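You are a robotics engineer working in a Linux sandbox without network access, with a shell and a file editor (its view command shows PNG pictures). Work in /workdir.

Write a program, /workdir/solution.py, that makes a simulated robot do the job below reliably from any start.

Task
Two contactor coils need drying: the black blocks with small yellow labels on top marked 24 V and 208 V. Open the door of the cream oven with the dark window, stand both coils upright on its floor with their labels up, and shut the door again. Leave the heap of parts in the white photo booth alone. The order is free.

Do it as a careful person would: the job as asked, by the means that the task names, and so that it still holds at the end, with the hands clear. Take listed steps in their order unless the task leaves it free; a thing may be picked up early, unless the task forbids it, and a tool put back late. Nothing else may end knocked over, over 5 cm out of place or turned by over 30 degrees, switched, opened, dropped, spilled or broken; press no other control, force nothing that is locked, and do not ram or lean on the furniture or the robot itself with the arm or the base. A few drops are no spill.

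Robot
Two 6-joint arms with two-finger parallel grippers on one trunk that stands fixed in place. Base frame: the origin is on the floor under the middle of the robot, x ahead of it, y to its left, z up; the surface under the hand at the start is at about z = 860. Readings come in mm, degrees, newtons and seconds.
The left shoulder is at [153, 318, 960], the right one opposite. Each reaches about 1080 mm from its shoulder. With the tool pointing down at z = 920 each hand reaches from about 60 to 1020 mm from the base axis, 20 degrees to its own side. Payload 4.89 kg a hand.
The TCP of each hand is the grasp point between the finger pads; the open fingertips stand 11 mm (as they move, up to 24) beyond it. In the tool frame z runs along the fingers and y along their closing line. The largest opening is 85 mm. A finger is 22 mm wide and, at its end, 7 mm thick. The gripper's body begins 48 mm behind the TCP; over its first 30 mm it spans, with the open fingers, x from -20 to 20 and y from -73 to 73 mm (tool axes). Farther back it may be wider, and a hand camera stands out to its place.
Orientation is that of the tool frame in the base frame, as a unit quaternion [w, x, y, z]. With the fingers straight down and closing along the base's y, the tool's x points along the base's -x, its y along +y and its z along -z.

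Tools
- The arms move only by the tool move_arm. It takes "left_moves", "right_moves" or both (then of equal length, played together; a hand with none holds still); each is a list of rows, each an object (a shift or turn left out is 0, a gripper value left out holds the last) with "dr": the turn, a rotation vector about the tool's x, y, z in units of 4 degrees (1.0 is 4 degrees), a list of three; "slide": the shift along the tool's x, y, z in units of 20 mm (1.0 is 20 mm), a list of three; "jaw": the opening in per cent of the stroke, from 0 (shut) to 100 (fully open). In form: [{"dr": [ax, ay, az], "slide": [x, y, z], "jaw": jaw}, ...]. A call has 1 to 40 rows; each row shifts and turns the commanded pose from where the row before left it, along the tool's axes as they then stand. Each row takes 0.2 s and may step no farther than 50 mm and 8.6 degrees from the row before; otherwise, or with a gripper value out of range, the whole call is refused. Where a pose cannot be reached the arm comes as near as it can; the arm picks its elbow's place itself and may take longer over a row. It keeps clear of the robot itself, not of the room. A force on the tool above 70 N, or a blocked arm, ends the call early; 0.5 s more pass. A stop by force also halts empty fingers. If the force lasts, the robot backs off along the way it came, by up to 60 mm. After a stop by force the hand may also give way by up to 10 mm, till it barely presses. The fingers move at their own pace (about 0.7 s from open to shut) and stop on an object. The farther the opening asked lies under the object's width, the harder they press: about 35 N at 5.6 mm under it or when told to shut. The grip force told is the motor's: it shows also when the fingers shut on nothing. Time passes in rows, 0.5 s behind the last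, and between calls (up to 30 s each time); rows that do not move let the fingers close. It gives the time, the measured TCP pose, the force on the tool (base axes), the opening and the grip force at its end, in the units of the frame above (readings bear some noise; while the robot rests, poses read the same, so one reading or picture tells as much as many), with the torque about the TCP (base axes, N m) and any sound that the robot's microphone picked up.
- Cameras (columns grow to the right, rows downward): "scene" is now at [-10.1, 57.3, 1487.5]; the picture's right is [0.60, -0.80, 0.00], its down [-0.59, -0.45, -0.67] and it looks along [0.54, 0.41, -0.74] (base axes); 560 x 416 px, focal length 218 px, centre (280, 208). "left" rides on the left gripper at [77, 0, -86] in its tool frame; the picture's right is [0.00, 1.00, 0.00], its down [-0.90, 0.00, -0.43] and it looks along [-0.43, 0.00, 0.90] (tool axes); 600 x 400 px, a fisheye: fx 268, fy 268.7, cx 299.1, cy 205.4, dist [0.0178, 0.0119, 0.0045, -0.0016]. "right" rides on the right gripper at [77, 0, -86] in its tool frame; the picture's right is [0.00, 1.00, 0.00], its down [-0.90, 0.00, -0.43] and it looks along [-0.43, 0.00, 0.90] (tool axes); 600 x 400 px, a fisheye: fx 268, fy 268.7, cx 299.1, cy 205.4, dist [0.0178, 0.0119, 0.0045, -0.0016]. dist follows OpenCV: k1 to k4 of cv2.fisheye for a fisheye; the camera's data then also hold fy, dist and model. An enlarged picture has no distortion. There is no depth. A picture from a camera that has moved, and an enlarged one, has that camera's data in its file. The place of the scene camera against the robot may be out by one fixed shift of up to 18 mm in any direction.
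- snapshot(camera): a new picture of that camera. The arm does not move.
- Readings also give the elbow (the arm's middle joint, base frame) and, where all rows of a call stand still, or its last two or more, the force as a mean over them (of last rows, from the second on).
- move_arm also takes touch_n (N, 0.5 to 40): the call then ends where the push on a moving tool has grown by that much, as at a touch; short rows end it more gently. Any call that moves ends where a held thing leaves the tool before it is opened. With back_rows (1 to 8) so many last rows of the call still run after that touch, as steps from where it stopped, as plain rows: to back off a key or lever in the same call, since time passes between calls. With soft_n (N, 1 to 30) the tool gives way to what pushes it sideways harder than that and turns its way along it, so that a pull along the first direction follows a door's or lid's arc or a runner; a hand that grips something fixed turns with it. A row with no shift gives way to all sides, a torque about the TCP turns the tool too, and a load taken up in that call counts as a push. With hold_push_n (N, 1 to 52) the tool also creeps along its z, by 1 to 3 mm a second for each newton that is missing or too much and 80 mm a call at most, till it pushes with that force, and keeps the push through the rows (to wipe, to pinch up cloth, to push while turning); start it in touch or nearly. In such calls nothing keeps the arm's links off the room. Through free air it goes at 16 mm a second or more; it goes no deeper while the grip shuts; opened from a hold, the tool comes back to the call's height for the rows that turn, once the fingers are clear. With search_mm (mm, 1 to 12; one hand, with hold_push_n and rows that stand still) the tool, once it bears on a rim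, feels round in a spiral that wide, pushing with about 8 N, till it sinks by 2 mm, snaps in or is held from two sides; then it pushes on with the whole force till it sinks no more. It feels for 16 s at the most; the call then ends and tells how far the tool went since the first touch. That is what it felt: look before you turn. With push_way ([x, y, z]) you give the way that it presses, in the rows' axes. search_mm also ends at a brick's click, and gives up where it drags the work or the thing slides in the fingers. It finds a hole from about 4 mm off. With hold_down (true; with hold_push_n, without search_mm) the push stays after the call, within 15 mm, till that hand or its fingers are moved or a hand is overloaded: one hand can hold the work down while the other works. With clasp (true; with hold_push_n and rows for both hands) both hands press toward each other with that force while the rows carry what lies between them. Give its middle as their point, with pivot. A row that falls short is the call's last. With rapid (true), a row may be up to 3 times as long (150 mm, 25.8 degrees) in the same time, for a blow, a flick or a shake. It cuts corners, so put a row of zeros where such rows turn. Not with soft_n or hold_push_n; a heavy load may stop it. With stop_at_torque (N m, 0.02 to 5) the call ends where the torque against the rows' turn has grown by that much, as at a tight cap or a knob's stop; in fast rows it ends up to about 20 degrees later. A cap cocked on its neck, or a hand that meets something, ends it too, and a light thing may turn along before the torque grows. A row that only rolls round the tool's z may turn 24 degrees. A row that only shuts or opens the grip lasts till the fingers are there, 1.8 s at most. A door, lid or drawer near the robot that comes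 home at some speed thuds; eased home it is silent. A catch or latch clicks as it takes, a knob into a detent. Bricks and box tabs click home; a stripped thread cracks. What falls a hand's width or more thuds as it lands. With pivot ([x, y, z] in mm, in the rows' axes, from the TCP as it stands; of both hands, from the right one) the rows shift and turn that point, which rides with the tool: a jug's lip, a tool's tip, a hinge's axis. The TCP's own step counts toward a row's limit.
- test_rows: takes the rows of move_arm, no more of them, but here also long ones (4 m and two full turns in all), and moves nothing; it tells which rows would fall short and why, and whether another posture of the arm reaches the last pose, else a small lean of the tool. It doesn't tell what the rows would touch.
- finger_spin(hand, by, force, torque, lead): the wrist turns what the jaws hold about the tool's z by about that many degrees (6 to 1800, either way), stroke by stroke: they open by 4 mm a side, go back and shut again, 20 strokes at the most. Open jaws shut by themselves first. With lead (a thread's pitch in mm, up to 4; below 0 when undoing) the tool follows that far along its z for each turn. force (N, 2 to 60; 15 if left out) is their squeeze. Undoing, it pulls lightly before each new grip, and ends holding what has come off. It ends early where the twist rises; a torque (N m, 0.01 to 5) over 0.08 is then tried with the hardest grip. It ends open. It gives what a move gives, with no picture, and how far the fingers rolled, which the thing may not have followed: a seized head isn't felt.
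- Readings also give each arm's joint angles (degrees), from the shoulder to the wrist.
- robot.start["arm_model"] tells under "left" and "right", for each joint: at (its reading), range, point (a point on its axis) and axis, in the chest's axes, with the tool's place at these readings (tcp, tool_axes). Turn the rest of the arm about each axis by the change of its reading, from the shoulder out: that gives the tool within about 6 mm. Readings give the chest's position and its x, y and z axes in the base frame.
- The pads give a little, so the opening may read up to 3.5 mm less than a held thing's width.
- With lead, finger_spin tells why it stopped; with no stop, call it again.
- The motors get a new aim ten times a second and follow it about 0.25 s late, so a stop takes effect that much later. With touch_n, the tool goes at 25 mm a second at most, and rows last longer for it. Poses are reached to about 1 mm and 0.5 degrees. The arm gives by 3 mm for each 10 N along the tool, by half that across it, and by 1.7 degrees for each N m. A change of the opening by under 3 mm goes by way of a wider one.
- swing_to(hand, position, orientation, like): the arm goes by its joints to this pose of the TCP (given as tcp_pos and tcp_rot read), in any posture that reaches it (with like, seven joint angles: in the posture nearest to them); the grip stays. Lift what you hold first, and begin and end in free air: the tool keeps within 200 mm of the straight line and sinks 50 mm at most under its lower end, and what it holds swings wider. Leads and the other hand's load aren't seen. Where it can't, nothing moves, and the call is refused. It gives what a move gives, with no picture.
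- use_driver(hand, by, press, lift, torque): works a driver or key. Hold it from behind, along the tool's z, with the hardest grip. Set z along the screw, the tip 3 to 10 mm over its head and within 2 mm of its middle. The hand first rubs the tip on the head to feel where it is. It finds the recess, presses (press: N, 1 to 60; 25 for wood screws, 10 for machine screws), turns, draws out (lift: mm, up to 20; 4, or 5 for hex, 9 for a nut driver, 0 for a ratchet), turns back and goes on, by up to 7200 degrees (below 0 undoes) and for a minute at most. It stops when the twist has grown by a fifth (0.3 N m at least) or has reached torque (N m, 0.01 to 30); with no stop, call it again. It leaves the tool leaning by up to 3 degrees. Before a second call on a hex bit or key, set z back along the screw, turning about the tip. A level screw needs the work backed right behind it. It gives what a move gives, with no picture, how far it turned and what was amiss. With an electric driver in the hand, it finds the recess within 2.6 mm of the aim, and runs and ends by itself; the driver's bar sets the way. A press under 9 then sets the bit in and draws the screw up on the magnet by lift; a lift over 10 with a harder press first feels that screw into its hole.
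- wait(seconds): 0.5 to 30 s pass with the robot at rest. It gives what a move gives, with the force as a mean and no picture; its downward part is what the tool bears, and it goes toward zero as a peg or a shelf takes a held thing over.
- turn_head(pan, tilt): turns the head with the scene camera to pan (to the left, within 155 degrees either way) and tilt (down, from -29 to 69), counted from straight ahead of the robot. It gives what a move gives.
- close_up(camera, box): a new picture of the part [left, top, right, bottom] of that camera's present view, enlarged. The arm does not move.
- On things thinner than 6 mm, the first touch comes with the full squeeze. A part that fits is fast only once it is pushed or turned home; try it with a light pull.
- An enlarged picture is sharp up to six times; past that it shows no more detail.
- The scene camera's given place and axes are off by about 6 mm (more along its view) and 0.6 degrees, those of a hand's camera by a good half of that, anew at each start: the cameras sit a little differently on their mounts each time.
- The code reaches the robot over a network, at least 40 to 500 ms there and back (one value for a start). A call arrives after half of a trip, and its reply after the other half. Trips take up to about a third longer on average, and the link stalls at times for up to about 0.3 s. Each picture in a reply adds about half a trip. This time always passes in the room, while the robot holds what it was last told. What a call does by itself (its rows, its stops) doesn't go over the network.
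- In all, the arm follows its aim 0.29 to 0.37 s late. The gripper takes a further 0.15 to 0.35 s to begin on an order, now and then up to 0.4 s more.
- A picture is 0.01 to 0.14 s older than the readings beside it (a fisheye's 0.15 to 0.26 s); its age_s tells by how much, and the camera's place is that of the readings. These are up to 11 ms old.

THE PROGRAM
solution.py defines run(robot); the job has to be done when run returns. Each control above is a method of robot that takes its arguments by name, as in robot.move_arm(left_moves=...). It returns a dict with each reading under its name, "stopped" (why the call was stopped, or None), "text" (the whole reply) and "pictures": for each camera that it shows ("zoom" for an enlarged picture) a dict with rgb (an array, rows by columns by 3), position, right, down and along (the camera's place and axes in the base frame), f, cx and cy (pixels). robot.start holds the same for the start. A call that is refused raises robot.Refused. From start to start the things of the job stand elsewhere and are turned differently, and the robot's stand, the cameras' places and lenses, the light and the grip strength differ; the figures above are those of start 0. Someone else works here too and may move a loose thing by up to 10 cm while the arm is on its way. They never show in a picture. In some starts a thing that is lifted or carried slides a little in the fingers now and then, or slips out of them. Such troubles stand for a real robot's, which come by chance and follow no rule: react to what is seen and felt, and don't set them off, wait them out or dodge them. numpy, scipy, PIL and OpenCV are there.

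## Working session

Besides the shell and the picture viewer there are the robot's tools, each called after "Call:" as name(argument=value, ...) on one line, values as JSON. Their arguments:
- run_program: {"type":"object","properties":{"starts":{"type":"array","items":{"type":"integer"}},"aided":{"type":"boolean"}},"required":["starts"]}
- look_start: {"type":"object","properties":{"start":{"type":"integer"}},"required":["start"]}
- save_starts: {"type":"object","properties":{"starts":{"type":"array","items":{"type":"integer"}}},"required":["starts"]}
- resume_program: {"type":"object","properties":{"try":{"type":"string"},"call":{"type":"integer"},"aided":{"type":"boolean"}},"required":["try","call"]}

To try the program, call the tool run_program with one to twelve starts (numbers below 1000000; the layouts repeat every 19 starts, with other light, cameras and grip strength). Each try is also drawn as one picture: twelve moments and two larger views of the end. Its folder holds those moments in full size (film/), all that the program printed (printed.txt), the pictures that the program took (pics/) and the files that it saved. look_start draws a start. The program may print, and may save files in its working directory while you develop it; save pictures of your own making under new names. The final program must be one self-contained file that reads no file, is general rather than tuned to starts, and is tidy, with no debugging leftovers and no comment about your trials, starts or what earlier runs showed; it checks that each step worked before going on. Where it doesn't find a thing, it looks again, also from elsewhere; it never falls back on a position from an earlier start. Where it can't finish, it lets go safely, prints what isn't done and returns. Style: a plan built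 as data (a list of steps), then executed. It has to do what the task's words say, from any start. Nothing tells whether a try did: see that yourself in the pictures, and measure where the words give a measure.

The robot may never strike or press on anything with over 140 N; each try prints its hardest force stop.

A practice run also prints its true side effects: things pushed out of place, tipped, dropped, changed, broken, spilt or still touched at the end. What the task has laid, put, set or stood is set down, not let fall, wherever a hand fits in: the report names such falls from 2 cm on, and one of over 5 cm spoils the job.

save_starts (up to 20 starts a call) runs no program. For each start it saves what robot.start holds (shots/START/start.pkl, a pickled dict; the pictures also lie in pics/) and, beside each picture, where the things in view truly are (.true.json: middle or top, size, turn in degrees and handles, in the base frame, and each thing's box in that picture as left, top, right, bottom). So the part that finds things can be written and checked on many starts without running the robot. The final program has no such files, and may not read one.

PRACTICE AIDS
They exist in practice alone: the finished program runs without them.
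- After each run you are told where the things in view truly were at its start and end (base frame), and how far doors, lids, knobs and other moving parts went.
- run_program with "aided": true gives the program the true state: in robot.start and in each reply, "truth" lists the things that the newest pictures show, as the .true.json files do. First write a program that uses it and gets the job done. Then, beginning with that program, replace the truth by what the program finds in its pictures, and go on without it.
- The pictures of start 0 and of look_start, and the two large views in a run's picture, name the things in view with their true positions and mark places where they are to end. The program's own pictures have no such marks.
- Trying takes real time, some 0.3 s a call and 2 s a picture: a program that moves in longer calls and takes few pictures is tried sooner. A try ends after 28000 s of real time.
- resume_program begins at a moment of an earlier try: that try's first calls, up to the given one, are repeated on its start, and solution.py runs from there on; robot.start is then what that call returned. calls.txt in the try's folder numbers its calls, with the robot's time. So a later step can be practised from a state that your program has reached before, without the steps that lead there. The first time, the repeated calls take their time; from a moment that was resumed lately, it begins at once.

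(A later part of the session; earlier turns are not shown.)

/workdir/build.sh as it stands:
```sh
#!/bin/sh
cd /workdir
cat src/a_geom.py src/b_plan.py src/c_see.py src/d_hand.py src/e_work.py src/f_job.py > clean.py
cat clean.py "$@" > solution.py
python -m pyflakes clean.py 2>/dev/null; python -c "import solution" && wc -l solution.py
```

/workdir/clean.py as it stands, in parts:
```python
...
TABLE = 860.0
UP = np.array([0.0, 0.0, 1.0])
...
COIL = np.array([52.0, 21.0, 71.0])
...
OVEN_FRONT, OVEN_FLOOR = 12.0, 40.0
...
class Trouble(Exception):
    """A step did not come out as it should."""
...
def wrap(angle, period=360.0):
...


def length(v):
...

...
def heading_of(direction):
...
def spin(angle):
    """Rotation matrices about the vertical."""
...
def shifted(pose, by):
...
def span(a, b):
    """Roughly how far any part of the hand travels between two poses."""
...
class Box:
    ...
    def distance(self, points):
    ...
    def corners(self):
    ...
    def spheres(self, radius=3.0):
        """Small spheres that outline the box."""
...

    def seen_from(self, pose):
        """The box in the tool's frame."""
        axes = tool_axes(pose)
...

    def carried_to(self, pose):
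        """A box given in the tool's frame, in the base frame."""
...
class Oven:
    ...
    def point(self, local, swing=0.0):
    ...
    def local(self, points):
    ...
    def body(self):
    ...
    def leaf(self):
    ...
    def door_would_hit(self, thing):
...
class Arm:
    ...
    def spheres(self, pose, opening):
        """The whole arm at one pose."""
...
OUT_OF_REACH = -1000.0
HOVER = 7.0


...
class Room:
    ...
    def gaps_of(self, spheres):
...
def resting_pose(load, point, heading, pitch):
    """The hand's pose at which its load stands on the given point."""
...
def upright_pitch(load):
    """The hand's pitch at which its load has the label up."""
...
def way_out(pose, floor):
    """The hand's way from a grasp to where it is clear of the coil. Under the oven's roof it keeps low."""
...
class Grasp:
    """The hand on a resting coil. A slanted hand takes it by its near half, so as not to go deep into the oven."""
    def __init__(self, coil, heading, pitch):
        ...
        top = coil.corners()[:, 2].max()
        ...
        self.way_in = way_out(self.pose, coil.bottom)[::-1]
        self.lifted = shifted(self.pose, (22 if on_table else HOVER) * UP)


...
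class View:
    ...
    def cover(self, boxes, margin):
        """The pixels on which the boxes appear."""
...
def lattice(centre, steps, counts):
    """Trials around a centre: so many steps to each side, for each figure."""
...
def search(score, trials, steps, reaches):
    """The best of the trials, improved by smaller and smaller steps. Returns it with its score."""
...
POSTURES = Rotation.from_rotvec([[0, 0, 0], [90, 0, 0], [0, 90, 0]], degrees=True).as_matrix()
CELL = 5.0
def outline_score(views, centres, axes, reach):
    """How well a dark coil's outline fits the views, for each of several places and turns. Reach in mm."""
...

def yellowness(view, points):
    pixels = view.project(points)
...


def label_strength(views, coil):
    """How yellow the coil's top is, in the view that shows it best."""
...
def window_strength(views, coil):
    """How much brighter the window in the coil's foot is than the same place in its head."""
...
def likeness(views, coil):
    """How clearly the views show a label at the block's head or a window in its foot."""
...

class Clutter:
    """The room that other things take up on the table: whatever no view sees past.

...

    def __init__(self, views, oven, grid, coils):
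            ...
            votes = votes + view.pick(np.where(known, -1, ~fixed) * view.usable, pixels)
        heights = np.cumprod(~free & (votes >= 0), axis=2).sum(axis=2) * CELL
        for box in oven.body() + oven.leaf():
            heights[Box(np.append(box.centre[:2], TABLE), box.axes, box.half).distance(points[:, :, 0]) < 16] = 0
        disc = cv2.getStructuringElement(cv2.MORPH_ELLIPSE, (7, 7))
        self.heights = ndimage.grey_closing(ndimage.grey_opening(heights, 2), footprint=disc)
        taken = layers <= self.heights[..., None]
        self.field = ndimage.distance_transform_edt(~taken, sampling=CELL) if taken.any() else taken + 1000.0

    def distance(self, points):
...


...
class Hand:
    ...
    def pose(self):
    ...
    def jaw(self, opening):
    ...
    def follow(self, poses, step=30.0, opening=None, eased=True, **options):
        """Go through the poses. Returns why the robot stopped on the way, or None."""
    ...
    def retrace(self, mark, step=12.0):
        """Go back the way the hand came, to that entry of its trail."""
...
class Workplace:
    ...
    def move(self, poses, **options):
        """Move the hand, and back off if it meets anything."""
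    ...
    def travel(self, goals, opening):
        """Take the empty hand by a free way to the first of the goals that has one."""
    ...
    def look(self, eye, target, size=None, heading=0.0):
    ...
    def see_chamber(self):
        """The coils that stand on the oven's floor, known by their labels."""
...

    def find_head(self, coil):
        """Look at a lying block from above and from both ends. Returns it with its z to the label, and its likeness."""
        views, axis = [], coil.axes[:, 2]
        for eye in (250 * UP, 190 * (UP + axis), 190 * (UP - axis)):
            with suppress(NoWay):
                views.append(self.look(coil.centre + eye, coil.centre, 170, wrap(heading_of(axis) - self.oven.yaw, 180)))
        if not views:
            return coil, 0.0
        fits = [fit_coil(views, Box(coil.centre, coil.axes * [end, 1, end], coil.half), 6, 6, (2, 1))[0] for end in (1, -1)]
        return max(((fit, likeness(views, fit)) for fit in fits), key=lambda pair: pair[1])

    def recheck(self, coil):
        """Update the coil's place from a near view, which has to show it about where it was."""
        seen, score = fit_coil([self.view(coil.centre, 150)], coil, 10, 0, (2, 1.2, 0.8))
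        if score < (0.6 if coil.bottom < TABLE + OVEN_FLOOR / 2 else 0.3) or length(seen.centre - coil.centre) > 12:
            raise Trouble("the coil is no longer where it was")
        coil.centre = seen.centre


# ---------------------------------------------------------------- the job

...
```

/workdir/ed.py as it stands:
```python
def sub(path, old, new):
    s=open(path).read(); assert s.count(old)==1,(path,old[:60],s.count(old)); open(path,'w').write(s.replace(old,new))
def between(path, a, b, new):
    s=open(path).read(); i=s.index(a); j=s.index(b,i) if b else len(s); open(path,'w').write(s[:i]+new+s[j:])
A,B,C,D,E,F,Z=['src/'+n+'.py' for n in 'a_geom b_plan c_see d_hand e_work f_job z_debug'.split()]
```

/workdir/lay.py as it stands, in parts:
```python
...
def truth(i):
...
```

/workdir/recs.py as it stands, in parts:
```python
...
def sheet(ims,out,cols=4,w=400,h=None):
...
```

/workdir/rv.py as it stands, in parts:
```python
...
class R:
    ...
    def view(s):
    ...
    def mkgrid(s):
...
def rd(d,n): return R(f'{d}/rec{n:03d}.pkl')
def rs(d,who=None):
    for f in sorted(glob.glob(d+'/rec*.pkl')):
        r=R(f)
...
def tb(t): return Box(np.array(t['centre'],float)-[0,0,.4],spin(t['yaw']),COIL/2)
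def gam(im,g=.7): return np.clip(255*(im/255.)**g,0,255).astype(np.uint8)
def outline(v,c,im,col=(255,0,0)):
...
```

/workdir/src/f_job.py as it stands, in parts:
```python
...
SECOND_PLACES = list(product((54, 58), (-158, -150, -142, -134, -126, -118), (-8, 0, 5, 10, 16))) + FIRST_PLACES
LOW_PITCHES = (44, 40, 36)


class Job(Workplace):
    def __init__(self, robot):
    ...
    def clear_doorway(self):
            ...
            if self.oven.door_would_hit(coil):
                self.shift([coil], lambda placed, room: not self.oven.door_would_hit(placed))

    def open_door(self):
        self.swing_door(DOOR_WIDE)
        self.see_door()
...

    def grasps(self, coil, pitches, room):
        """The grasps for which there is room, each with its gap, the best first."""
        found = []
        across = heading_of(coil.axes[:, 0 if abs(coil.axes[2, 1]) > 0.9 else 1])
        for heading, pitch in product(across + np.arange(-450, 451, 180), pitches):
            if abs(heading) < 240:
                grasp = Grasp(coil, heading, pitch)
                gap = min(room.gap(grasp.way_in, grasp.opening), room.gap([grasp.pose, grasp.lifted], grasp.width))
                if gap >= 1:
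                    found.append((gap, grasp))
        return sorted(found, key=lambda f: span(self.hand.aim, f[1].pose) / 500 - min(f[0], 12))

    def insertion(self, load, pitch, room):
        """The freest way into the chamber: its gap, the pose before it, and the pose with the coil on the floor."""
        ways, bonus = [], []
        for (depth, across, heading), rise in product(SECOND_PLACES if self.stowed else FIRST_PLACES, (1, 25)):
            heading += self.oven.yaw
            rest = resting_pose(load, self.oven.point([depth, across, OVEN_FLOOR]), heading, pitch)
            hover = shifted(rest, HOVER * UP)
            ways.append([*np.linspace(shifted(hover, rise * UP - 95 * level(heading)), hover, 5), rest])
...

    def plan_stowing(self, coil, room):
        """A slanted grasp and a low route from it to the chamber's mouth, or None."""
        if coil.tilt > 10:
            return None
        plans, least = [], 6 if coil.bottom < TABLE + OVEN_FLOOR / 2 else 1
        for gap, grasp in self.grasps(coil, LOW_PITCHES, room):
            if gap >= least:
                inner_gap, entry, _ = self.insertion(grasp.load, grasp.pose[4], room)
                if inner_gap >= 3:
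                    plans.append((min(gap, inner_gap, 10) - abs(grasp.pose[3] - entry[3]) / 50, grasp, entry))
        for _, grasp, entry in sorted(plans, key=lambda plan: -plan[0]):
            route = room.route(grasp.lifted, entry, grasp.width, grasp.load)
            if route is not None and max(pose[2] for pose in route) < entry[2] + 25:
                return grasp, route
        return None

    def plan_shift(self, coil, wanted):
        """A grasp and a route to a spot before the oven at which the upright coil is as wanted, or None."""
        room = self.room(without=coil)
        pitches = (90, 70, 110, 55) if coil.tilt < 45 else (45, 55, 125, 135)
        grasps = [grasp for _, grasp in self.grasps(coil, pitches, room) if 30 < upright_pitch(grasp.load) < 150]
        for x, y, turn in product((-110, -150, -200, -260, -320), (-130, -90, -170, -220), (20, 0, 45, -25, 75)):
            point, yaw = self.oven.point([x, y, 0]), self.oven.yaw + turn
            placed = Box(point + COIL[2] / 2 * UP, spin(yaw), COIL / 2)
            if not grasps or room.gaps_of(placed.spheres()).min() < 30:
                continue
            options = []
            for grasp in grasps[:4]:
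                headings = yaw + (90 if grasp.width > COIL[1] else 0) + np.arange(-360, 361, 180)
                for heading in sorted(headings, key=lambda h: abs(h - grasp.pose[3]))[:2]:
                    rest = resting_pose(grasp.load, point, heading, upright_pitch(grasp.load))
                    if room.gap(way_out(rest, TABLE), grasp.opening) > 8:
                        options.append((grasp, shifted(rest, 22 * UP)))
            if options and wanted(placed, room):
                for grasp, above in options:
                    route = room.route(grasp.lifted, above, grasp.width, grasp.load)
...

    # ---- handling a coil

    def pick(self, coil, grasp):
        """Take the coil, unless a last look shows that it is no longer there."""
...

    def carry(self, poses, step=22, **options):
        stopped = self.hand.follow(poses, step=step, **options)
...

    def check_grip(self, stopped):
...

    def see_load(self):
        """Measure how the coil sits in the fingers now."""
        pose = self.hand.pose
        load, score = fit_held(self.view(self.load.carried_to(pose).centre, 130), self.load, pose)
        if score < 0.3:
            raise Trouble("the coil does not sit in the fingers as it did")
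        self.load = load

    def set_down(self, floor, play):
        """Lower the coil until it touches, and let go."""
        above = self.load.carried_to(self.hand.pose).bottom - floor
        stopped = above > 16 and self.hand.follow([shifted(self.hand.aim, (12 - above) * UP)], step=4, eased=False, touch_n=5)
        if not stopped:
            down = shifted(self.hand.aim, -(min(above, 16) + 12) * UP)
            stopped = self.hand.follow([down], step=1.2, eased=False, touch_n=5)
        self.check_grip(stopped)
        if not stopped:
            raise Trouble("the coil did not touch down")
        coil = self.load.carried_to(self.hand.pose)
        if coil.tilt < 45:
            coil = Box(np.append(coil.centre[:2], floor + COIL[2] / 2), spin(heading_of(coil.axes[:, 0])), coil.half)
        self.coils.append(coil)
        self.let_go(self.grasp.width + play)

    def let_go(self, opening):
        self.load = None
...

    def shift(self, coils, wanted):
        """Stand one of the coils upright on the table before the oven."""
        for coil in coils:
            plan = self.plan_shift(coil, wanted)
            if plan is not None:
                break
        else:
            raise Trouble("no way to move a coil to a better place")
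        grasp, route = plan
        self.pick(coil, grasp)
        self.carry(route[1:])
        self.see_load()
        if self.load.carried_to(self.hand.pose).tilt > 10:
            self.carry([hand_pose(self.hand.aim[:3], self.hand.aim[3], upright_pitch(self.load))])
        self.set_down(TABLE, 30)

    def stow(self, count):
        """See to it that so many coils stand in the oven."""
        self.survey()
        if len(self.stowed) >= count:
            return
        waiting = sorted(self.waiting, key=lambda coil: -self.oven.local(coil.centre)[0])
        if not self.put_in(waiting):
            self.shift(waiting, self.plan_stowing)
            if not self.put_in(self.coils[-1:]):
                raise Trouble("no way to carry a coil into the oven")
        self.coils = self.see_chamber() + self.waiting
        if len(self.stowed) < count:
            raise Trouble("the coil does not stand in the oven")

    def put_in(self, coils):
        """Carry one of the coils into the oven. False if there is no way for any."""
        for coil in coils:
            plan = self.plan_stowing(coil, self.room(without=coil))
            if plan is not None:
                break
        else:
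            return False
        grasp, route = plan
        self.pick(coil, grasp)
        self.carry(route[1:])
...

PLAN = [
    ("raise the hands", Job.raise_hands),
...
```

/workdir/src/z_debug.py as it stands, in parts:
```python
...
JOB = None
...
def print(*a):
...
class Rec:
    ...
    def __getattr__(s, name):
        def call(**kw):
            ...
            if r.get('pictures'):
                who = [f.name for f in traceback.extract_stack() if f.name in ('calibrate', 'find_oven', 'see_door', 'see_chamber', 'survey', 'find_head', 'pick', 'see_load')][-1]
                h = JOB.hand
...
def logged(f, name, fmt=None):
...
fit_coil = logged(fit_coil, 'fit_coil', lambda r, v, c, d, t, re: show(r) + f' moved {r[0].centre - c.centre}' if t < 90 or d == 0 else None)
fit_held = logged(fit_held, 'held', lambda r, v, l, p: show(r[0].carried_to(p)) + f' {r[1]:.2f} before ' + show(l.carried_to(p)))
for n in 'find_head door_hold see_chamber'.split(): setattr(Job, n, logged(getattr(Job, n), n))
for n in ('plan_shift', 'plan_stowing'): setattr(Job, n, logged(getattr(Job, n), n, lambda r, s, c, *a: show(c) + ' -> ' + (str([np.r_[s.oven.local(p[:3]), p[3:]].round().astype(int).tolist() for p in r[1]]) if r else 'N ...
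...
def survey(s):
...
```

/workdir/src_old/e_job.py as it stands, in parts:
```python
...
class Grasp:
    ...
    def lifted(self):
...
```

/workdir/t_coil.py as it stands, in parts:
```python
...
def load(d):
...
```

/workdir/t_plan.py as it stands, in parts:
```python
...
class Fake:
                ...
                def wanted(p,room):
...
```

```bash
cd /workdir; cp -r src src_v3; cat > t_held.py <<'EOF'
from rv import *
def fit_held(view, load, pose):
    coil, ways = load.carried_to(pose), spin(pose[3])
    def score(trials, reach):
        return outline_score([view], coil.centre + trials @ ways.T, coil.axes[None], reach)
    best, value = search(score, lattice([0, 0, -20], (4, 0, 2), (5, 0, 14)), (1, 1, 1), (2, 1, 0.5))
    return Box(coil.centre + ways @ best, coil.axes, coil.half).seen_from(pose), value, best
ims=[]
for d in sorted(glob.glob('runs/016*')):
    for r in rs(d,['see_load']):
        v=r.view(); l,val,best=fit_held(v,r.load,r.pose); c=l.carried_to(r.pose)
        t=min(r.coils,key=lambda t:length(t['centre']-c.centre))
        print(d,r.n,r.pose[3:],'w',r.width,'best',best,'%.2f'%val,'ERR',(c.centre-t['centre'])@spin(r.pose[3]),'true',(t['centre']-r.load.carried_to(r.pose).centre)@spin(r.pose[3]),t['tilt'])
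        im=outline(v,c,gam(r.pic['rgb'])); ims.append(np.ascontiguousarray(im[::-1,::-1]))
sheet(ims[:18],'pics/a.png',6,280)
EOF
python t_held.py
```

```text
runs/016_start2 44 [29.8 40. ] w 21.0 best [  4.2   0.5 -33.2] 0.84 ERR [-1.1  0.   2.2] true [  5.4   0.5 -35.4] 0
runs/016_start2 70 [29.3 40.2] w 21.0 best [  3.    0.5 -34.2] 0.85 ERR [-0.1  0.3  1.4] true [  3.1   0.2 -35.6] 0
runs/016_start2 96 [29.7 35.9] w 20.7 best [ 0.   0.2 -6.8] 0.80 ERR [ 0.9 -0.3 -0.6] true [-0.9  0.5 -6.1] 1
runs/016_start2 124 [ 9.5 44.3] w 20.9 best [-1.5  0.   0.5] 0.70 ERR [-1.   0.3 -0.4] true [-0.5 -0.3  0.9] 0
runs/016_start4 44 [-159.5  109.7] w 20.7 best [ 10.8  -1.8 -37.5] 0.63 ERR [  9.6  -2.1 -37.5] true [1.1 0.4 0. ] 1
runs/016_start4 55 [35.2 36.3] w 20.6 best [3.2 0.2 0.5] 0.47 ERR [ 2.7  0.7 -0.7] true [ 0.6 -0.4  1.2] 0
runs/016_start4 78 [35.  36.1] w 20.7 best [ 7.5 -1.  -0.8] 0.53 ERR [ 5.6 -1.3 -0.9] true [1.9 0.3 0.1] 0
runs/016_start4 106 [20.3 89.5] w 20.7 best [ 2.8 -0.2 -7.5] 0.75 ERR [ 3.3  0.5 -8.6] true [-0.5 -0.7  1.1] 1
runs/016_start4 117 [16.  35.7] w 20.7 best [ 2.   0.  -0.2] 0.66 ERR [ 1.2 -0.2  0.3] true [ 0.8  0.2 -0.6] 0
runs/016_start4 144 [16.2 36. ] w 20.8 best [ 3.2  0.5 -1. ] 0.73 ERR [2.1 0.8 0.3] true [ 1.1 -0.3 -1.3] 0
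runs/016_start4 167 [16.2 36. ] w 20.9 best [ 5.   0.5 -1.5] 0.63 ERR [ 5.2  0.9 -0.7] true [-0.2 -0.4 -0.8] 0
runs/016_start4 194 [15.9 36.2] w 20.8 best [ 5.  -1.  -1.5] 0.64 ERR [ 4.7 -1.  -1.6] true [0.3 0.  0.1] 0
runs/016_start6 44 [30.1 36.1] w 20.6 best [ 0.2 -1.  -0.2] 0.64 ERR [ 2.4 -0.4 -1.7] true [-2.2 -0.6  1.4] 0
runs/016_start6 69 [30. 36.] w 20.9 best [ 0.8  0.  -1. ] 0.68 ERR [ 1.6  0.2 -1.2] true [-0.8 -0.2  0.2] 0
runs/016_start6 93 [30.1 36.1] w 20.9 best [-0.8 -0.2  1. ] 0.62 ERR [ 1.6  0.1 -0.3] true [-2.3 -0.4  1.3] 0
runs/016_start6 118 [29.7 35.8] w 20.6 best [ 0.2 -0.8 -0.2] 0.63 ERR [ 2.9 -0.5 -1.4] true [-2.6 -0.3  1.1] 1
runs/016_start6 142 [29.7 36. ] w 20.7 best [ 3.8  1.  -0.2] 0.47 ERR [ 5.   0.6 -1.5] true [-1.2  0.4  1.3] 0
runs/016_start6 167 [29.8 36.2] w 20.8 best [-1.2  0.  -1. ] 0.69 ERR [ 1.2  0.4 -0.5] true [-2.4 -0.4 -0.5] 0
runs/016_start6 195 [ 9.9 35.8] w 21.2 best [ 2.8 -0.5 -1.8] 0.72 ERR [ 3.6 -0.5 -1.6] true [-0.9 -0.  -0.2] 0
runs/016_start6 219 [ 9.8 35.9] w 20.7 best [ 4.8 -0.5 -1.2] 0.69 ERR [ 3.1 -0.7 -0.8] true [ 1.7  0.2 -0.4] 0
runs/016_start6 243 [ 9.8 35.7] w 20.7 best [ 3.5  0.2 -1. ] 0.68 ERR [ 1.7  0.6 -1.3] true [ 1.8 -0.4  0.3] 0
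runs/016_start6 267 [ 9.7 36.1] w 21.2 best [ 3.8  0.2 -0.8] 0.60 ERR [ 2.9  0.3 -0.9] true [ 0.9 -0.1  0.1] 0
runs/016_start6 291 [ 9.9 36.1] w 20.8 best [ 2.2  0.2 -1.5] 0.68 ERR [ 1.   0.1 -0.9] true [ 1.2  0.1 -0.6] 0
runs/016_start6 314 [10.1 35.8] w 21.0 best [ 3.2 -0.5 -1. ] 0.67 ERR [ 3.6 -1.  -0.9] true [-0.4  0.5 -0.1] 0
runs/016_start6 338 [ 9.5 36.4] w 20.8 best [ 5.2  0.2 -1. ] 0.61 ERR [ 2.4  0.2 -1.8] true [2.8 0.1 0.8] 1
```

View /workdir/pics/a.png

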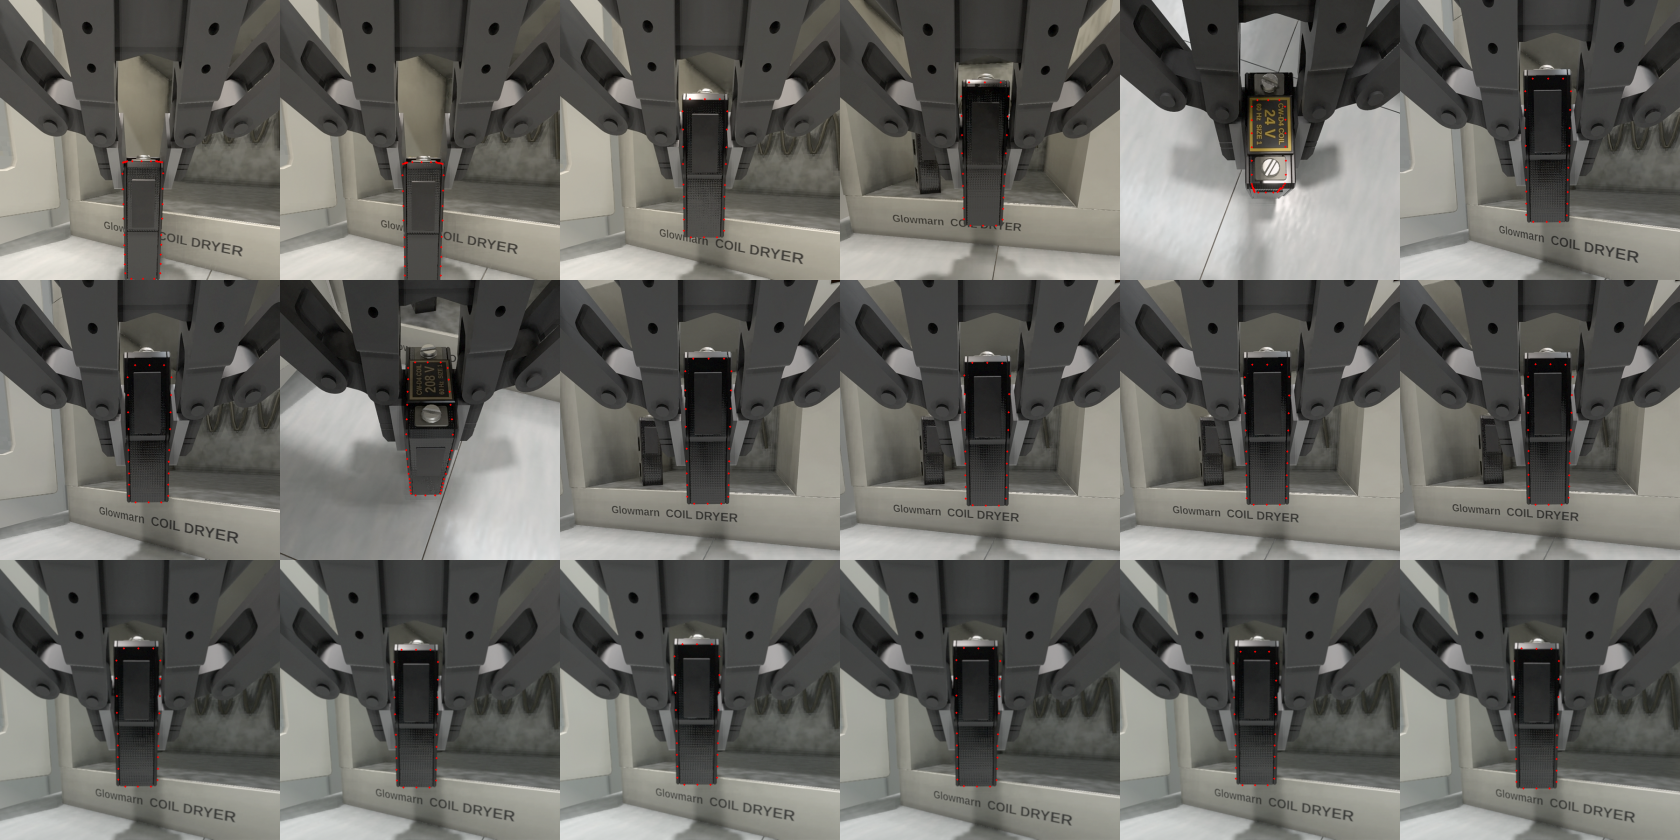

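```bash
cd /workdir; cat > e1.py <<'EOF'
from ed import *
between(C,'def fit_held(','def yellowness(','''def fit_slide(view, coil, heading):
    """How far a held coil has slid ahead, to the left and up in the fingers, with the fit's score."""
    def score(trials, reach):
        return outline_score([view], coil.centre + trials @ spin(heading).T, coil.axes[None], reach)

    return search(score, lattice([0, 0, -20], (4, 0, 2), (5, 0, 14)), (1, 1, 1), (2, 1, 0.5))


''')
between(F,'    def see_load(self):','    def set_down(','''    def see_load(self):
        """Measure how the coil sits in the fingers now."""
        pose = self.hand.pose
        coil = self.load.carried_to(pose)
        (ahead, _, up), score = fit_slide(self.view(coil.centre - 12 * UP, 150), coil, pose[3])
        if score < 0.3 or abs(ahead) > 13 or abs(up) > 18:
            raise Trouble("the coil has slid too far in the fingers")
        self.load = Box(coil.centre + up * UP, coil.axes, coil.half).seen_from(pose)

''')
between(F,'    def set_down(self','    def let_go(','''    def set_down(self, floor, play):
        """Lower the coil until it touches, and let go."""
        above = self.load.carried_to(self.hand.pose).bottom - floor
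        stopped = above > 16 and self.hand.follow([shifted(self.hand.aim, (12 - above) * UP)], step=3, eased=False, touch_n=5)
        if not stopped:
            down = shifted(self.hand.aim, -(min(above, 16) + 18) * UP)
            stopped = self.hand.follow([down], step=1.2, eased=False, touch_n=5)
        self.check_grip(stopped)
        if not stopped:
            raise Trouble("the coil did not touch down")
        self.coils.append(self.load.carried_to(self.hand.pose).settled(floor))
        self.let_go(self.grasp.width + play)

''')
sub(A,'''    def seen_from(self, pose):''','''    def settled(self, floor):
        """The box resting on a floor, on the side that is nearest to it."""
        side = np.argmax(np.abs(self.axes[2]))
        turn = np.cross(self.axes[:, side] * np.sign(self.axes[2, side]), UP)
        axes = Rotation.from_rotvec(turn).as_matrix() @ self.axes
        return Box(np.append(self.centre[:2], floor + self.half[side]), axes, self.half)

    def seen_from(self, pose):''')
between(F,'    def grasps(self','    def insertion(','''    def grasps(self, coil, pitches, room):
        """The grasps for which there is room, each with its gap, the best first."""
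        found = []
        side = heading_of(coil.axes[:, np.argmin(np.abs(coil.axes[2]))])
        for heading, pitch in product(side + np.arange(-450, 451, 90), pitches):
            if abs(heading) < 240:
                grasp = Grasp(coil, heading, pitch)
                gap = min(room.gap(grasp.way_in, grasp.opening), room.gap([grasp.pose, grasp.lifted], grasp.width))
                if gap >= 1:
                    found.append((gap, grasp))
        return sorted(found, key=lambda f: span(self.hand.aim, f[1].pose) / 500 + f[1].width / 10 - min(f[0], 12))

    def righting_grasps(self, coil, room):
        """The grasps from which the hand can set the coil down with its label up."""
        pitches = (90, 70, 110, 55) if coil.tilt < 45 else (45, 55, 65, 125, 135)
        return [grasp for _, grasp in self.grasps(coil, pitches, room)
                if grasp.width < COIL[2] and 30 < upright_pitch(grasp.load) < 160]

''')
between(F,'    def plan_stowing(self','    # ---- handling a coil','''    def plan_stowing(self, coil, room):
        """A slanted grasp and a low route from it to the chamber's mouth, or None."""
        if coil.tilt > 10:
            return None
        plans, least = [], 6 if coil.bottom < TABLE + OVEN_FLOOR / 2 else 1
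        for gap, grasp in self.grasps(coil, LOW_PITCHES, room):
            if gap >= least and grasp.width == COIL[1]:
                inner_gap, entry, _ = self.insertion(grasp.load, grasp.pose[4], room)
                if inner_gap >= 3:
                    plans.append((min(gap, inner_gap, 10) - abs(grasp.pose[3] - entry[3]) / 50, grasp, entry))
        for _, grasp, entry in sorted(plans, key=lambda plan: -plan[0]):
            below = shifted(entry, min(grasp.lifted[2] - entry[2], 0) * UP)
            route = room.route(grasp.lifted, below, grasp.width, grasp.load)
            if route is not None and max(pose[2] for pose in route) < entry[2] + 25:
                return grasp, route + [entry]
        return None

    def plan_shift(self, coil, wanted, upright):
        """A grasp and a route to a spot before the oven at which the coil is as wanted, or None."""
        room = self.room(without=coil)
        grasps = self.righting_grasps(coil, room) if upright else [g for _, g in self.grasps(coil, (90, 70, 110), room)]
        for (x, y, turn), grasp in product(SPOTS, grasps[:4]):
            pitch = upright_pitch(grasp.load) if upright else grasp.pose[4]
            headings = self.oven.yaw + turn + (90 if grasp.width > COIL[1] else 0) + np.arange(-360, 361, 180)
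            for heading in sorted(headings, key=lambda h: abs(h - grasp.pose[3]))[:2]:
                rest = resting_pose(grasp.load, self.oven.point([x, y, 0]), heading, pitch)
                placed = grasp.load.carried_to(rest)
                if (room.gaps_of(placed.spheres()).min() > 30 and room.gap(way_out(rest, TABLE), grasp.opening) > 8
                        and wanted(placed, room)):
                    route = room.route(grasp.lifted, shifted(rest, CARRY * UP), grasp.width, grasp.load)
                    if route is not None:
                        return grasp, route
        return None

''')
sub(F,'''LOW_PITCHES = (44, 40, 36)
''','''LOW_PITCHES = (44, 40, 36)
# Where a coil may be put on the table for a new grasp, in the oven's frame: x, y and the coil's turn.
SPOTS = list(product((-110, -150, -200, -260, -320), (-130, -90, -170, -220), (20, 0, 45, -25, 75)))
''')
sub(B,'HOVER = 7.0\n','HOVER, CARRY = 7.0, 22.0\n')
sub(B,'(22 if on_table else HOVER)','(CARRY if on_table else HOVER)')
between(F,'    def shift(self','PLAN = [','''    def shift(self, coils, wanted):
        """Stand one of the coils on the table before the oven, or else lay it where it can be stood up."""
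        tries = [(coil, wanted, True) for coil in coils]
        tries += [(coil, self.righting_grasps, False) for coil in coils if coil.tilt > 45]
        for coil, test, upright in tries:
            plan = self.plan_shift(coil, test, upright)
            if plan is not None:
                self.fetch(coil, *plan)
                self.set_down(TABLE, 30)
                return self.coils[-1]
        raise Trouble("no way to move a coil to a better place")

    def stow(self, count):
        """See to it that so many coils stand in the oven."""
        self.survey()
        if len(self.stowed) >= count:
            return
        coils = sorted(self.waiting, key=lambda coil: -self.oven.local(coil.centre)[0])
        for _ in range(3):
            if self.put_in(coils):
                break
            coils = [self.shift(coils, self.plan_stowing)]
        self.coils = self.see_chamber() + self.waiting
        if len(self.stowed) < count:
            raise Trouble("the coil does not stand in the oven")

    def put_in(self, coils):
        """Carry one of the coils into the oven. False if there is no way for any."""
        for coil in coils:
            plan = self.plan_stowing(coil, self.room(without=coil))
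            if plan is not None:
                break
        else:
            return False
        self.fetch(coil, *plan)
        self.see_load()
        gap, entry, rest = self.insertion(self.load, self.grasp.pose[4], self.room())
        if gap < 0:
            raise Trouble("no room in the oven for the coil as it is held")
        self.carry([entry], step=12)
        self.carry([shifted(rest, HOVER * UP)], step=5, eased=False, touch_n=8)
        self.set_down(TABLE + OVEN_FLOOR, 18)
        return True

    def recover(self):
        """After a trouble, set a coil that is still held down at the last place on its way that has room."""
        if self.load is None:
            return
        room, grasp = self.room(), self.grasp
        mark, floor = self.picked_at, grasp.load.carried_to(grasp.pose).bottom
        for index in range(self.picked_at, len(self.hand.trail)):
            pose = self.hand.trail[index]
            coil = grasp.load.carried_to(pose)
            rest = shifted(pose, (TABLE - coil.bottom) * UP)
            if pose[2] < grasp.lifted[2] + 1 and length(pose[:2] - grasp.lifted[:2]) < 1:
                mark, floor = index, grasp.load.carried_to(grasp.pose).bottom
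            elif (np.abs(coil.axes[2]).max() > 0.995 and room.gap([pose, rest], grasp.width, grasp.load, floor=0) > 5
                  and room.gap(way_out(rest, TABLE), grasp.opening) > 5):
                mark, floor = index, TABLE
        self.hand.retrace(mark, step=20)
        try:
            self.set_down(floor, 30 if floor < TABLE + OVEN_FLOOR / 2 else 18)
        finally:
            if self.load is not None:
                self.let_go(grasp.opening)


''')
between(F,'    def pick(self','    def carry(','''    def fetch(self, coil, grasp, route):
        """Take the coil, unless a last look shows that it is no longer there, and carry it along the route."""
        self.travel(grasp.way_in[:1], grasp.opening)
        self.recheck(coil)
        grasp = Grasp(coil, *grasp.pose[3:])
        self.move(grasp.way_in, step=5, eased=False, touch_n=8)
        self.hand.jaw(0)
        if abs(self.hand.width + 1 - grasp.width) > 6:
            self.let_go(grasp.opening)
            raise Trouble("the fingers missed the coil")
        self.coils = [other for other in self.coils if other is not coil]
        self.grasp, self.load, self.picked_at = grasp, grasp.load, len(self.hand.trail) - 1
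        self.carry([grasp.lifted], step=10)
        self.carry(route[1:])

''')
sub(F,'''                self.shift([coil], lambda placed, room: not self.oven.door_would_hit(placed))
''','''                self.shift([coil], lambda placed, room: not self.oven.door_would_hit(placed))
        if any(self.oven.door_would_hit(coil) for coil in self.waiting):
            raise Trouble("a coil is in the door's way")
''')
between(E,'    def find_head(','    def recheck(','''    def find_head(self, coil):
        """Look at a lying block from above and from both ends. Returns it with its z to the label, and its likeness."""
        views, axis = [], coil.axes[:, 2]
        for eye in (250 * UP, 190 * (UP + axis), 190 * (UP - axis)):
            with suppress(NoWay):
                views.append(self.look(coil.centre + eye, coil.centre, 170, wrap(heading_of(axis) - self.oven.yaw, 180)))
        if not views:
            return coil, 0.0
        fits = [fit_coil(views, Box(coil.centre, coil.axes * [end, 1, end], coil.half), 6, 6, (2, 1)) for end in (1, -1)]
        coil, _ = max(fits, key=lambda fit: fit[1] + 2 * label_strength(views, fit[0]))
        return coil, likeness(views, coil)

''')
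between(E,'    def recheck(',None,'''    def recheck(self, coil):
        """Update the coil's place from a near view, which has to show it about where it was."""
        view = self.view(coil.centre, 150)
        view.usable[view.cover([other for other in self.coils if other is not coil], 3)] = 0
        seen, score = fit_coil([view], coil, 10, 0, (2, 1.2, 0.8))
        if score < (0.45 if coil.bottom < TABLE + OVEN_FLOOR / 2 else 0.3) or length(seen.centre - coil.centre) > 12:
            raise Trouble("the coil is no longer where it was")
        coil.centre = seen.centre
''')
sub(Z,"'pick', 'see_load'","'fetch', 'see_load'")
between(Z,"fit_held = logged","for n in 'find_head","""def _slide(r, v, c, h):
    t = min([t for t in (JOB.robot.truth or []) if t['name'] == 'contactor coil'] or [None], key=lambda t: t and length(t['centre'] - c.centre))
    return f'{r[0]} {r[1]:.2f}' + (f" true {(t['centre'] - c.centre) @ spin(h)} tilt {t['tilt']}" if t else '')
fit_slide = logged(fit_slide, 'slide', _slide)
""")
EOF
python e1.py && ./build.sh src/z_debug.py
cat > t_head.py <<'EOF'
from rv import *
for d,ns in (('016_start2',(143,145,147)),('016_start2',(161,163,165)),('016_start2',(251,253,255))):
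    R_=[rd('runs/'+d,n) for n in ns]; views=[r.view() for r in R_]; t=[t for t in R_[0].coils if t['tilt']>45][0]
    print(t)
    for yaw in (60,-120):
        c=Box(np.array(t['centre'],float),spin(yaw)@POSTURES[1],COIL/2)
        f,s=fit_coil(views,c,6,6,(2,1)); print(yaw,'%.2f lab %.2f win %.2f'%(s,label_strength(views,f),window_strength(views,f)))
# recheck on 11
for r in rs('runs/016_start11',['pick']):
    v=r.view(); T=sorted(r.coils,key=lambda t:length(t['centre']-r.pose[:3]))
    c=tb(T[0]); c.centre=c.centre+[2,2,0]; a=fit_coil([v],c,10,0,(2,1.2,.8))
    v.usable[v.cover([tb(t) for t in T[1:]],3)]=0; b=fit_coil([v],c,10,0,(2,1.2,.8))
    print(r.n,'%.2f'%a[1],a[0].centre-T[0]['centre'],'%.2f'%b[1],b[0].centre-T[0]['centre'])
EOF
python t_head.py
```

```text
1418 solution.py
{'name': 'contactor coil', 'centre': [705.0, 102.0, 870.0], 'size': [52.0, 21.0, 71.0], 'yaw': -120.0, 'tilt': 90, 'foot_top_z': [860.0, 881.0]}
60 0.45 lab 0.01 win 0.79
-120 0.64 lab 0.26 win -0.83
{'name': 'contactor coil', 'centre': [705.0, 102.0, 870.0], 'size': [52.0, 21.0, 71.0], 'yaw': -120.0, 'tilt': 90, 'foot_top_z': [860.0, 881.0]}
60 0.47 lab 0.02 win 0.76
-120 0.67 lab 0.25 win -0.87
{'name': 'contactor coil', 'centre': [705.0, 102.0, 870.0], 'size': [52.0, 21.0, 71.0], 'yaw': -120.0, 'tilt': 90, 'foot_top_z': [860.0, 881.0]}
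60 0.45 lab 0.02 win 0.70
-120 0.66 lab 0.25 win -0.82
39 0.57 [ 1.2 -1.5 -0.4] 0.95 [ 0.8  0.2 -0.4]
53 0.59 [ 2.2 -2.8 -0.4] 0.95 [ 0.5  0.8 -0.4]
67 0.51 [ 3.5 -3.5 -0.4] 0.95 [ 0.8  0.2 -0.4]
81 0.62 [ 1.2 -1.5 -0.4] 0.95 [ 0.8  0.2 -0.4]
95 0.55 [ 3.2 -2.8 -0.4] 0.95 [ 0.5  0.8 -0.4]
109 0.57 [ 3.2 -3.2 -0.4] 0.95 [ 1.   0.  -0.4]
123 0.56 [ 4.2 -3.5 -0.4] 0.95 [ 1.   0.2 -0.4]
137 0.53 [ 3.8 -4.2 -0.4] 0.95 [ 0.8  0.2 -0.4]
151 0.56 [ 2.8 -1.5 -0.4] 0.96 [ 1.2 -0.5 -0.4]
165 0.55 [ 3.2 -2.8 -0.4] 0.95 [ 0.5  0.5 -0.4]
```

```bash
cd /workdir; python - <<'EOF'
from ed import *
sub(E,"for eye in (250 * UP, 190 * (UP + axis), 190 * (UP - axis)):","for eye in (250 * UP, 210 * UP + 140 * axis, 210 * UP - 140 * axis):")
EOF
./build.sh src/z_debug.py; cat lay.py; cat > t_cl.py <<'EOF'
from rv import *
import lay
ims=[]
for d in sys.argv[1:]:
    d=glob.glob('runs/'+d)[-1]; i=int(d.split('start')[1])
    fs=sorted(glob.glob(d+'/heights*.npy'))[:2]
    ov,coils,obs=lay.truth(i%19)
    for f in fs:
        h=np.load(f); r=rd(d,int(f[-7:-4])) if glob.glob(d+'/rec'+f[-7:-4]+'.pkl') else None
        if r is None: continue
        low=r.grid[0]; S=4
        im=cv2.applyColorMap((h.astype(float)*1.7).clip(0,255).astype(np.uint8),cv2.COLORMAP_TURBO)[...,::-1].copy(); im[h==0]=255
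        im=cv2.resize(im,None,fx=S,fy=S,interpolation=cv2.INTER_NEAREST)
        for b in list(obs.values())+coils:
            p=(r.oven.local(b.corners())[[0,2,6,4],:2]-low[:2])/CELL*S+S/2
            cv2.polylines(im,[p[:,::-1].round().astype(np.int32)],True,(0,0,0),1)
        im=np.ascontiguousarray(im[::-1,::-1]); cv2.putText(im,d[-7:]+' '+f[-7:-4],(5,20),0,.6,(255,0,0),2); ims.append(im)
sheet(ims,'pics/a.png',4,400)
EOF
python t_cl.py 016_start2 016_start4 016_start6 016_start11
```

```text
1418 solution.py
import pickle,json
exec(open('clean.py').read())
np.set_printoptions(precision=1,suppress=True,linewidth=170)
def truth(i):
    T={};coils={}
    for c in ['scene','left','right']:
        for t in json.load(open(f'shots/{i}/pics/000_{c}.true.json'))['things']:
            if t['name']=='contactor coil': coils[tuple(t['centre'])]=t
            else: T[t['name']]=t
    bx=lambda t: Box(np.array(t['centre']),spin(t['yaw']),np.array(t['size'])/2)
    ov=Oven(np.array(T['dryer door']['pivot'],float)*[1,1,0]+TABLE*UP,0.)
    obs={n:bx(t) for n,t in T.items() if 'foot_top_z' in t and t['size'][2]>5}
    return ov,[Box(np.array([*t['centre'][:2],TABLE+35.5]),spin(t['yaw']),COIL/2) for t in coils.values()],obs
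if __name__=='__main__':
  for i in range(19):
    ov,coils,obs=truth(i)
    print(i,ov.hinge[:2],[(ov.local(c.centre)[:2].round().tolist(),round(heading_of(c.axes[:,0]))) for c in coils],{n[:9]:ov.local(b.centre)[:2].round().astype(int).tolist() for n,b in obs.items() if n[:5] in('screw','rubbe')})
```

View /workdir/pics/a.png

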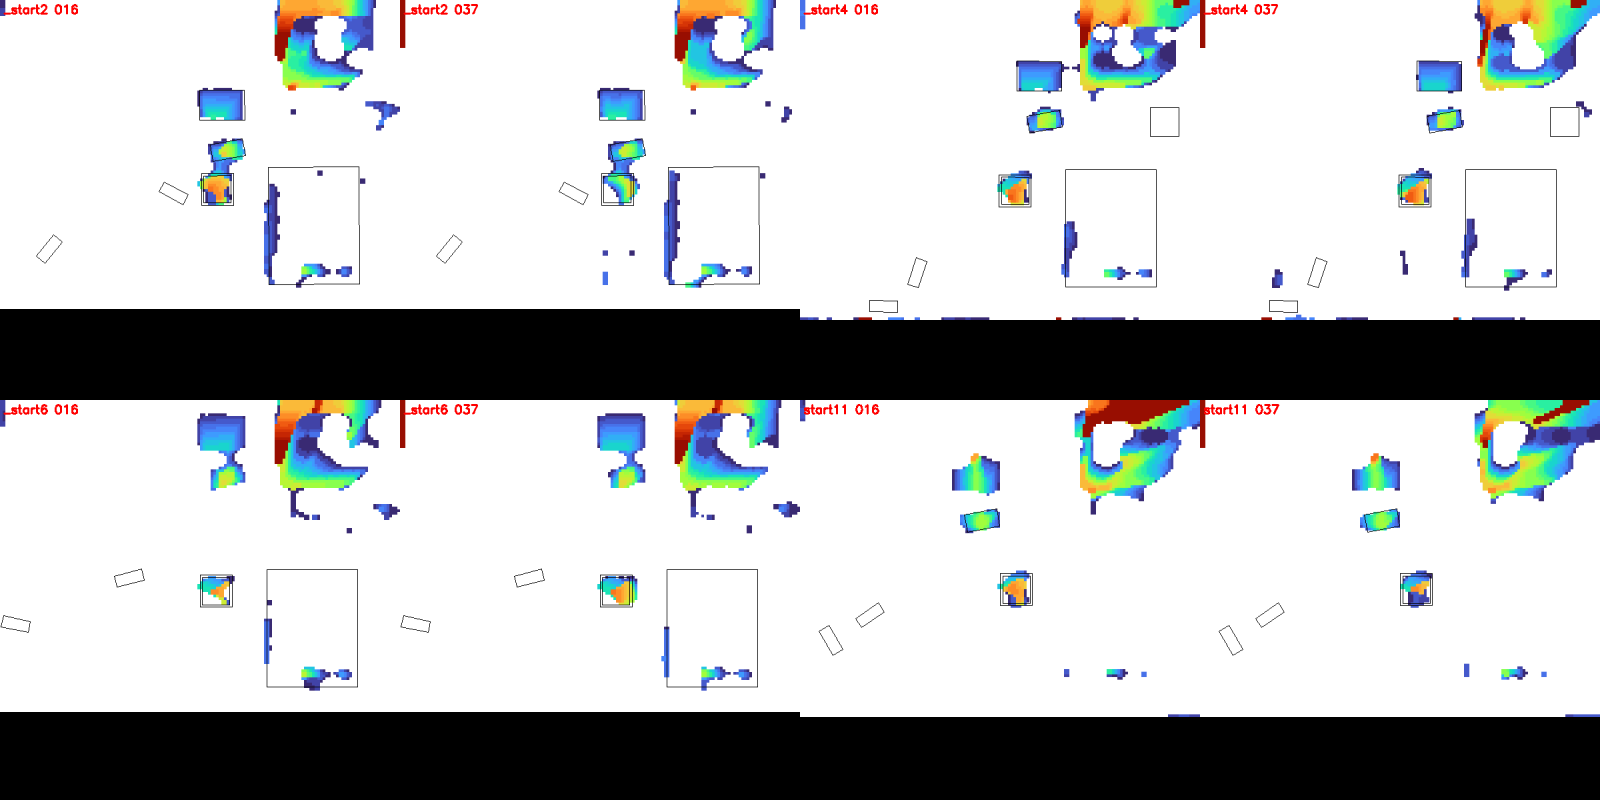

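```bash
cd /workdir; python - <<'EOF'
from ed import *
sub(C,'''        heights = np.cumprod(~free & (votes >= 0), axis=2).sum(axis=2) * CELL
        for box in oven.body() + oven.leaf():
            heights[Box(np.append(box.centre[:2], TABLE), box.axes, box.half).distance(points[:, :, 0]) < 16] = 0
        disc = cv2.getStructuringElement(cv2.MORPH_ELLIPSE, (7, 7))
        self.heights = ndimage.grey_closing(ndimage.grey_opening(heights, 2), footprint=disc)
''','''        solid = ~free & (votes >= 0)
        for box in oven.body() + oven.leaf():
            solid[Box(np.append(box.centre[:2], TABLE), box.axes, box.half).distance(points[:, :, 0]) < 16] = False
        heights = ndimage.grey_opening(np.cumprod(solid, axis=2).sum(axis=2) * CELL, 2)
        # Glass shows the table through it, so what seems to float beside a tall thing belongs to that thing.
        beside = ndimage.grey_dilation(heights * (heights > 50), footprint=disc(15))
        lids = (solid * layers * (layers < 1.3 * beside[..., None])).max(axis=2)
        self.heights = ndimage.grey_closing(np.maximum(heights, ndimage.grey_opening(lids, 2)), footprint=disc(7))
''')
sub(C,'class Clutter:','''def disc(size):
    return cv2.getStructuringElement(cv2.MORPH_ELLIPSE, (size, size))


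class Clutter:''')
EOF
./build.sh src/z_debug.py; cat > t_cl2.py <<'EOF'
from rv import *
import lay
ims=[]
for d in sys.argv[1:]:
    d=glob.glob('runs/'+d)[-1]; i=int(d.split('start')[1])
    fs=sorted(glob.glob(d+'/heights*.npy'))[:2]
    ov,coils,obs=lay.truth(i%19)
    for f in fs:
        n=int(f[-7:-4]); R_=[r for r in (R(x) for x in sorted(glob.glob(d+'/rec*.pkl')) if n-9<int(x[-7:-4])<=n) if r.who=='survey']; r=R_[-1]
        h=Clutter([x.view() for x in R_],r.oven,r.mkgrid(),coils).heights
        low=r.grid[0]; S=4
        im=cv2.applyColorMap((h.astype(float)*1.7).clip(0,255).astype(np.uint8),cv2.COLORMAP_TURBO)[...,::-1].copy(); im[h==0]=255
        im=cv2.resize(im,None,fx=S,fy=S,interpolation=cv2.INTER_NEAREST)
        for b in list(obs.values())+coils:
            p=(r.oven.local(b.corners())[[0,2,6,4],:2]-low[:2])/CELL*S+S/2
            cv2.polylines(im,[p[:,::-1].round().astype(np.int32)],True,(0,0,0),1)
        im=np.ascontiguousarray(im[::-1,::-1]); cv2.putText(im,d[-7:]+' '+f[-7:-4],(5,20),0,.6,(255,0,0),2); ims.append(im)
print({n:b.half*2 for n,b in obs.items()})
sheet(ims,'pics/a.png',4,400)
EOF
python t_cl2.py 016_start11 016_start4 016_start6 016_start2
```

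```text
1425 solution.py
{'lid': array([51., 51., 15.]), 'screw jar': array([60., 60., 93.]), 'kitchen scale': array([170., 220.,  18.]), 'rubber stamp': array([62., 32., 78.]), 'ink pad': array([84., 56., 12.])}
```

View /workdir/pics/a.png

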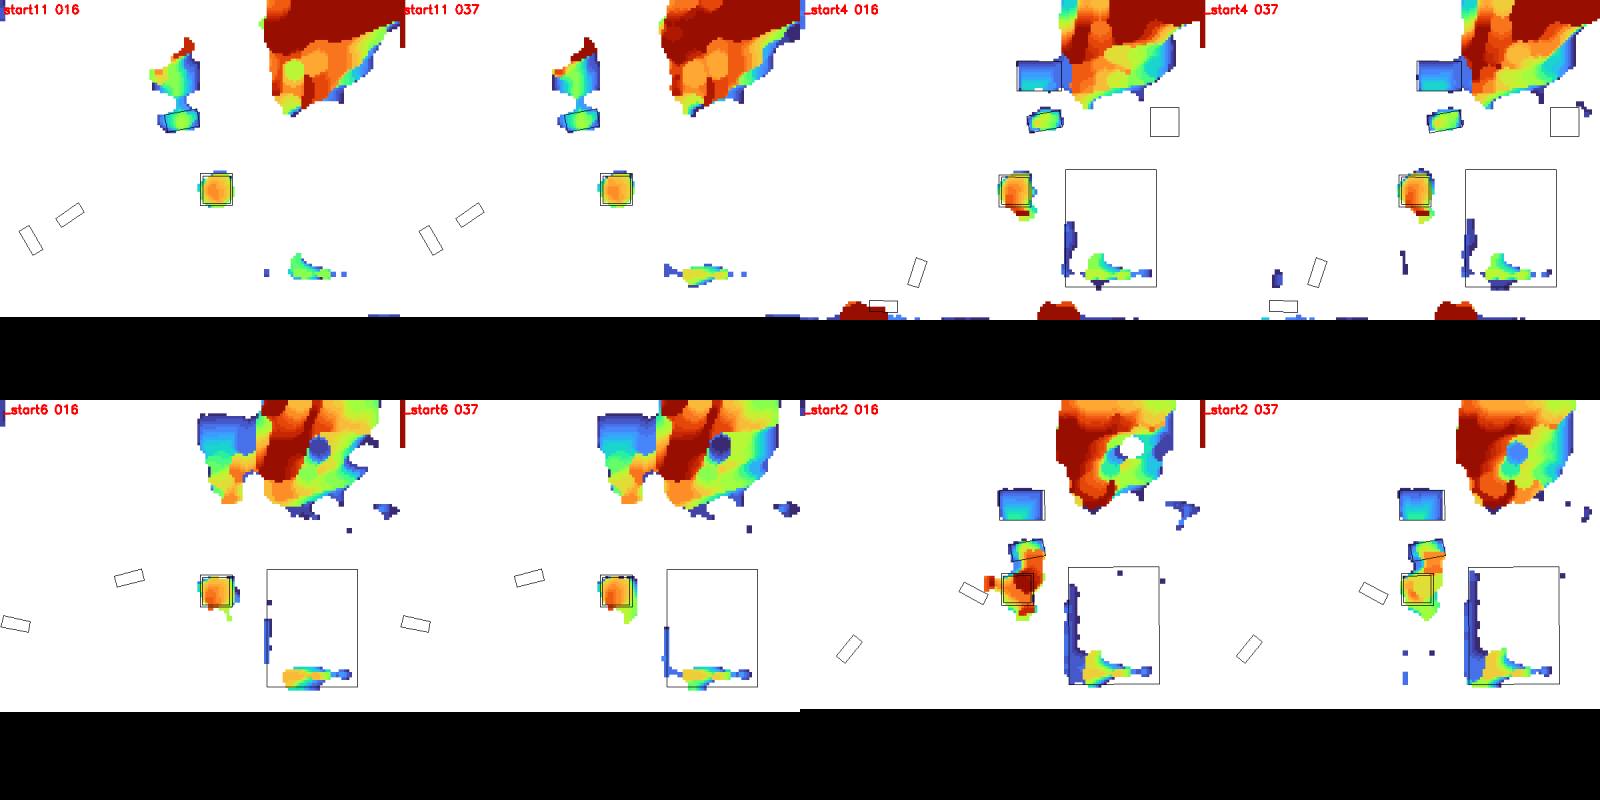

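```bash
cd /workdir; python - <<'EOF'
from ed import *
sub(C,'''        lids = (solid * layers * (layers < 1.3 * beside[..., None])).max(axis=2)
''','''        lids = (solid * (votes >= 4) * layers * (layers < np.minimum(1.3 * beside[..., None], 110))).max(axis=2)
''')
EOF
./build.sh src/z_debug.py; python t_cl2.py 016_start11 016_start4 016_start6 016_start2
```

```text
1425 solution.py
{'lid': array([51., 51., 15.]), 'screw jar': array([60., 60., 93.]), 'kitchen scale': array([170., 220.,  18.]), 'rubber stamp': array([62., 32., 78.]), 'ink pad': array([84., 56., 12.])}
```

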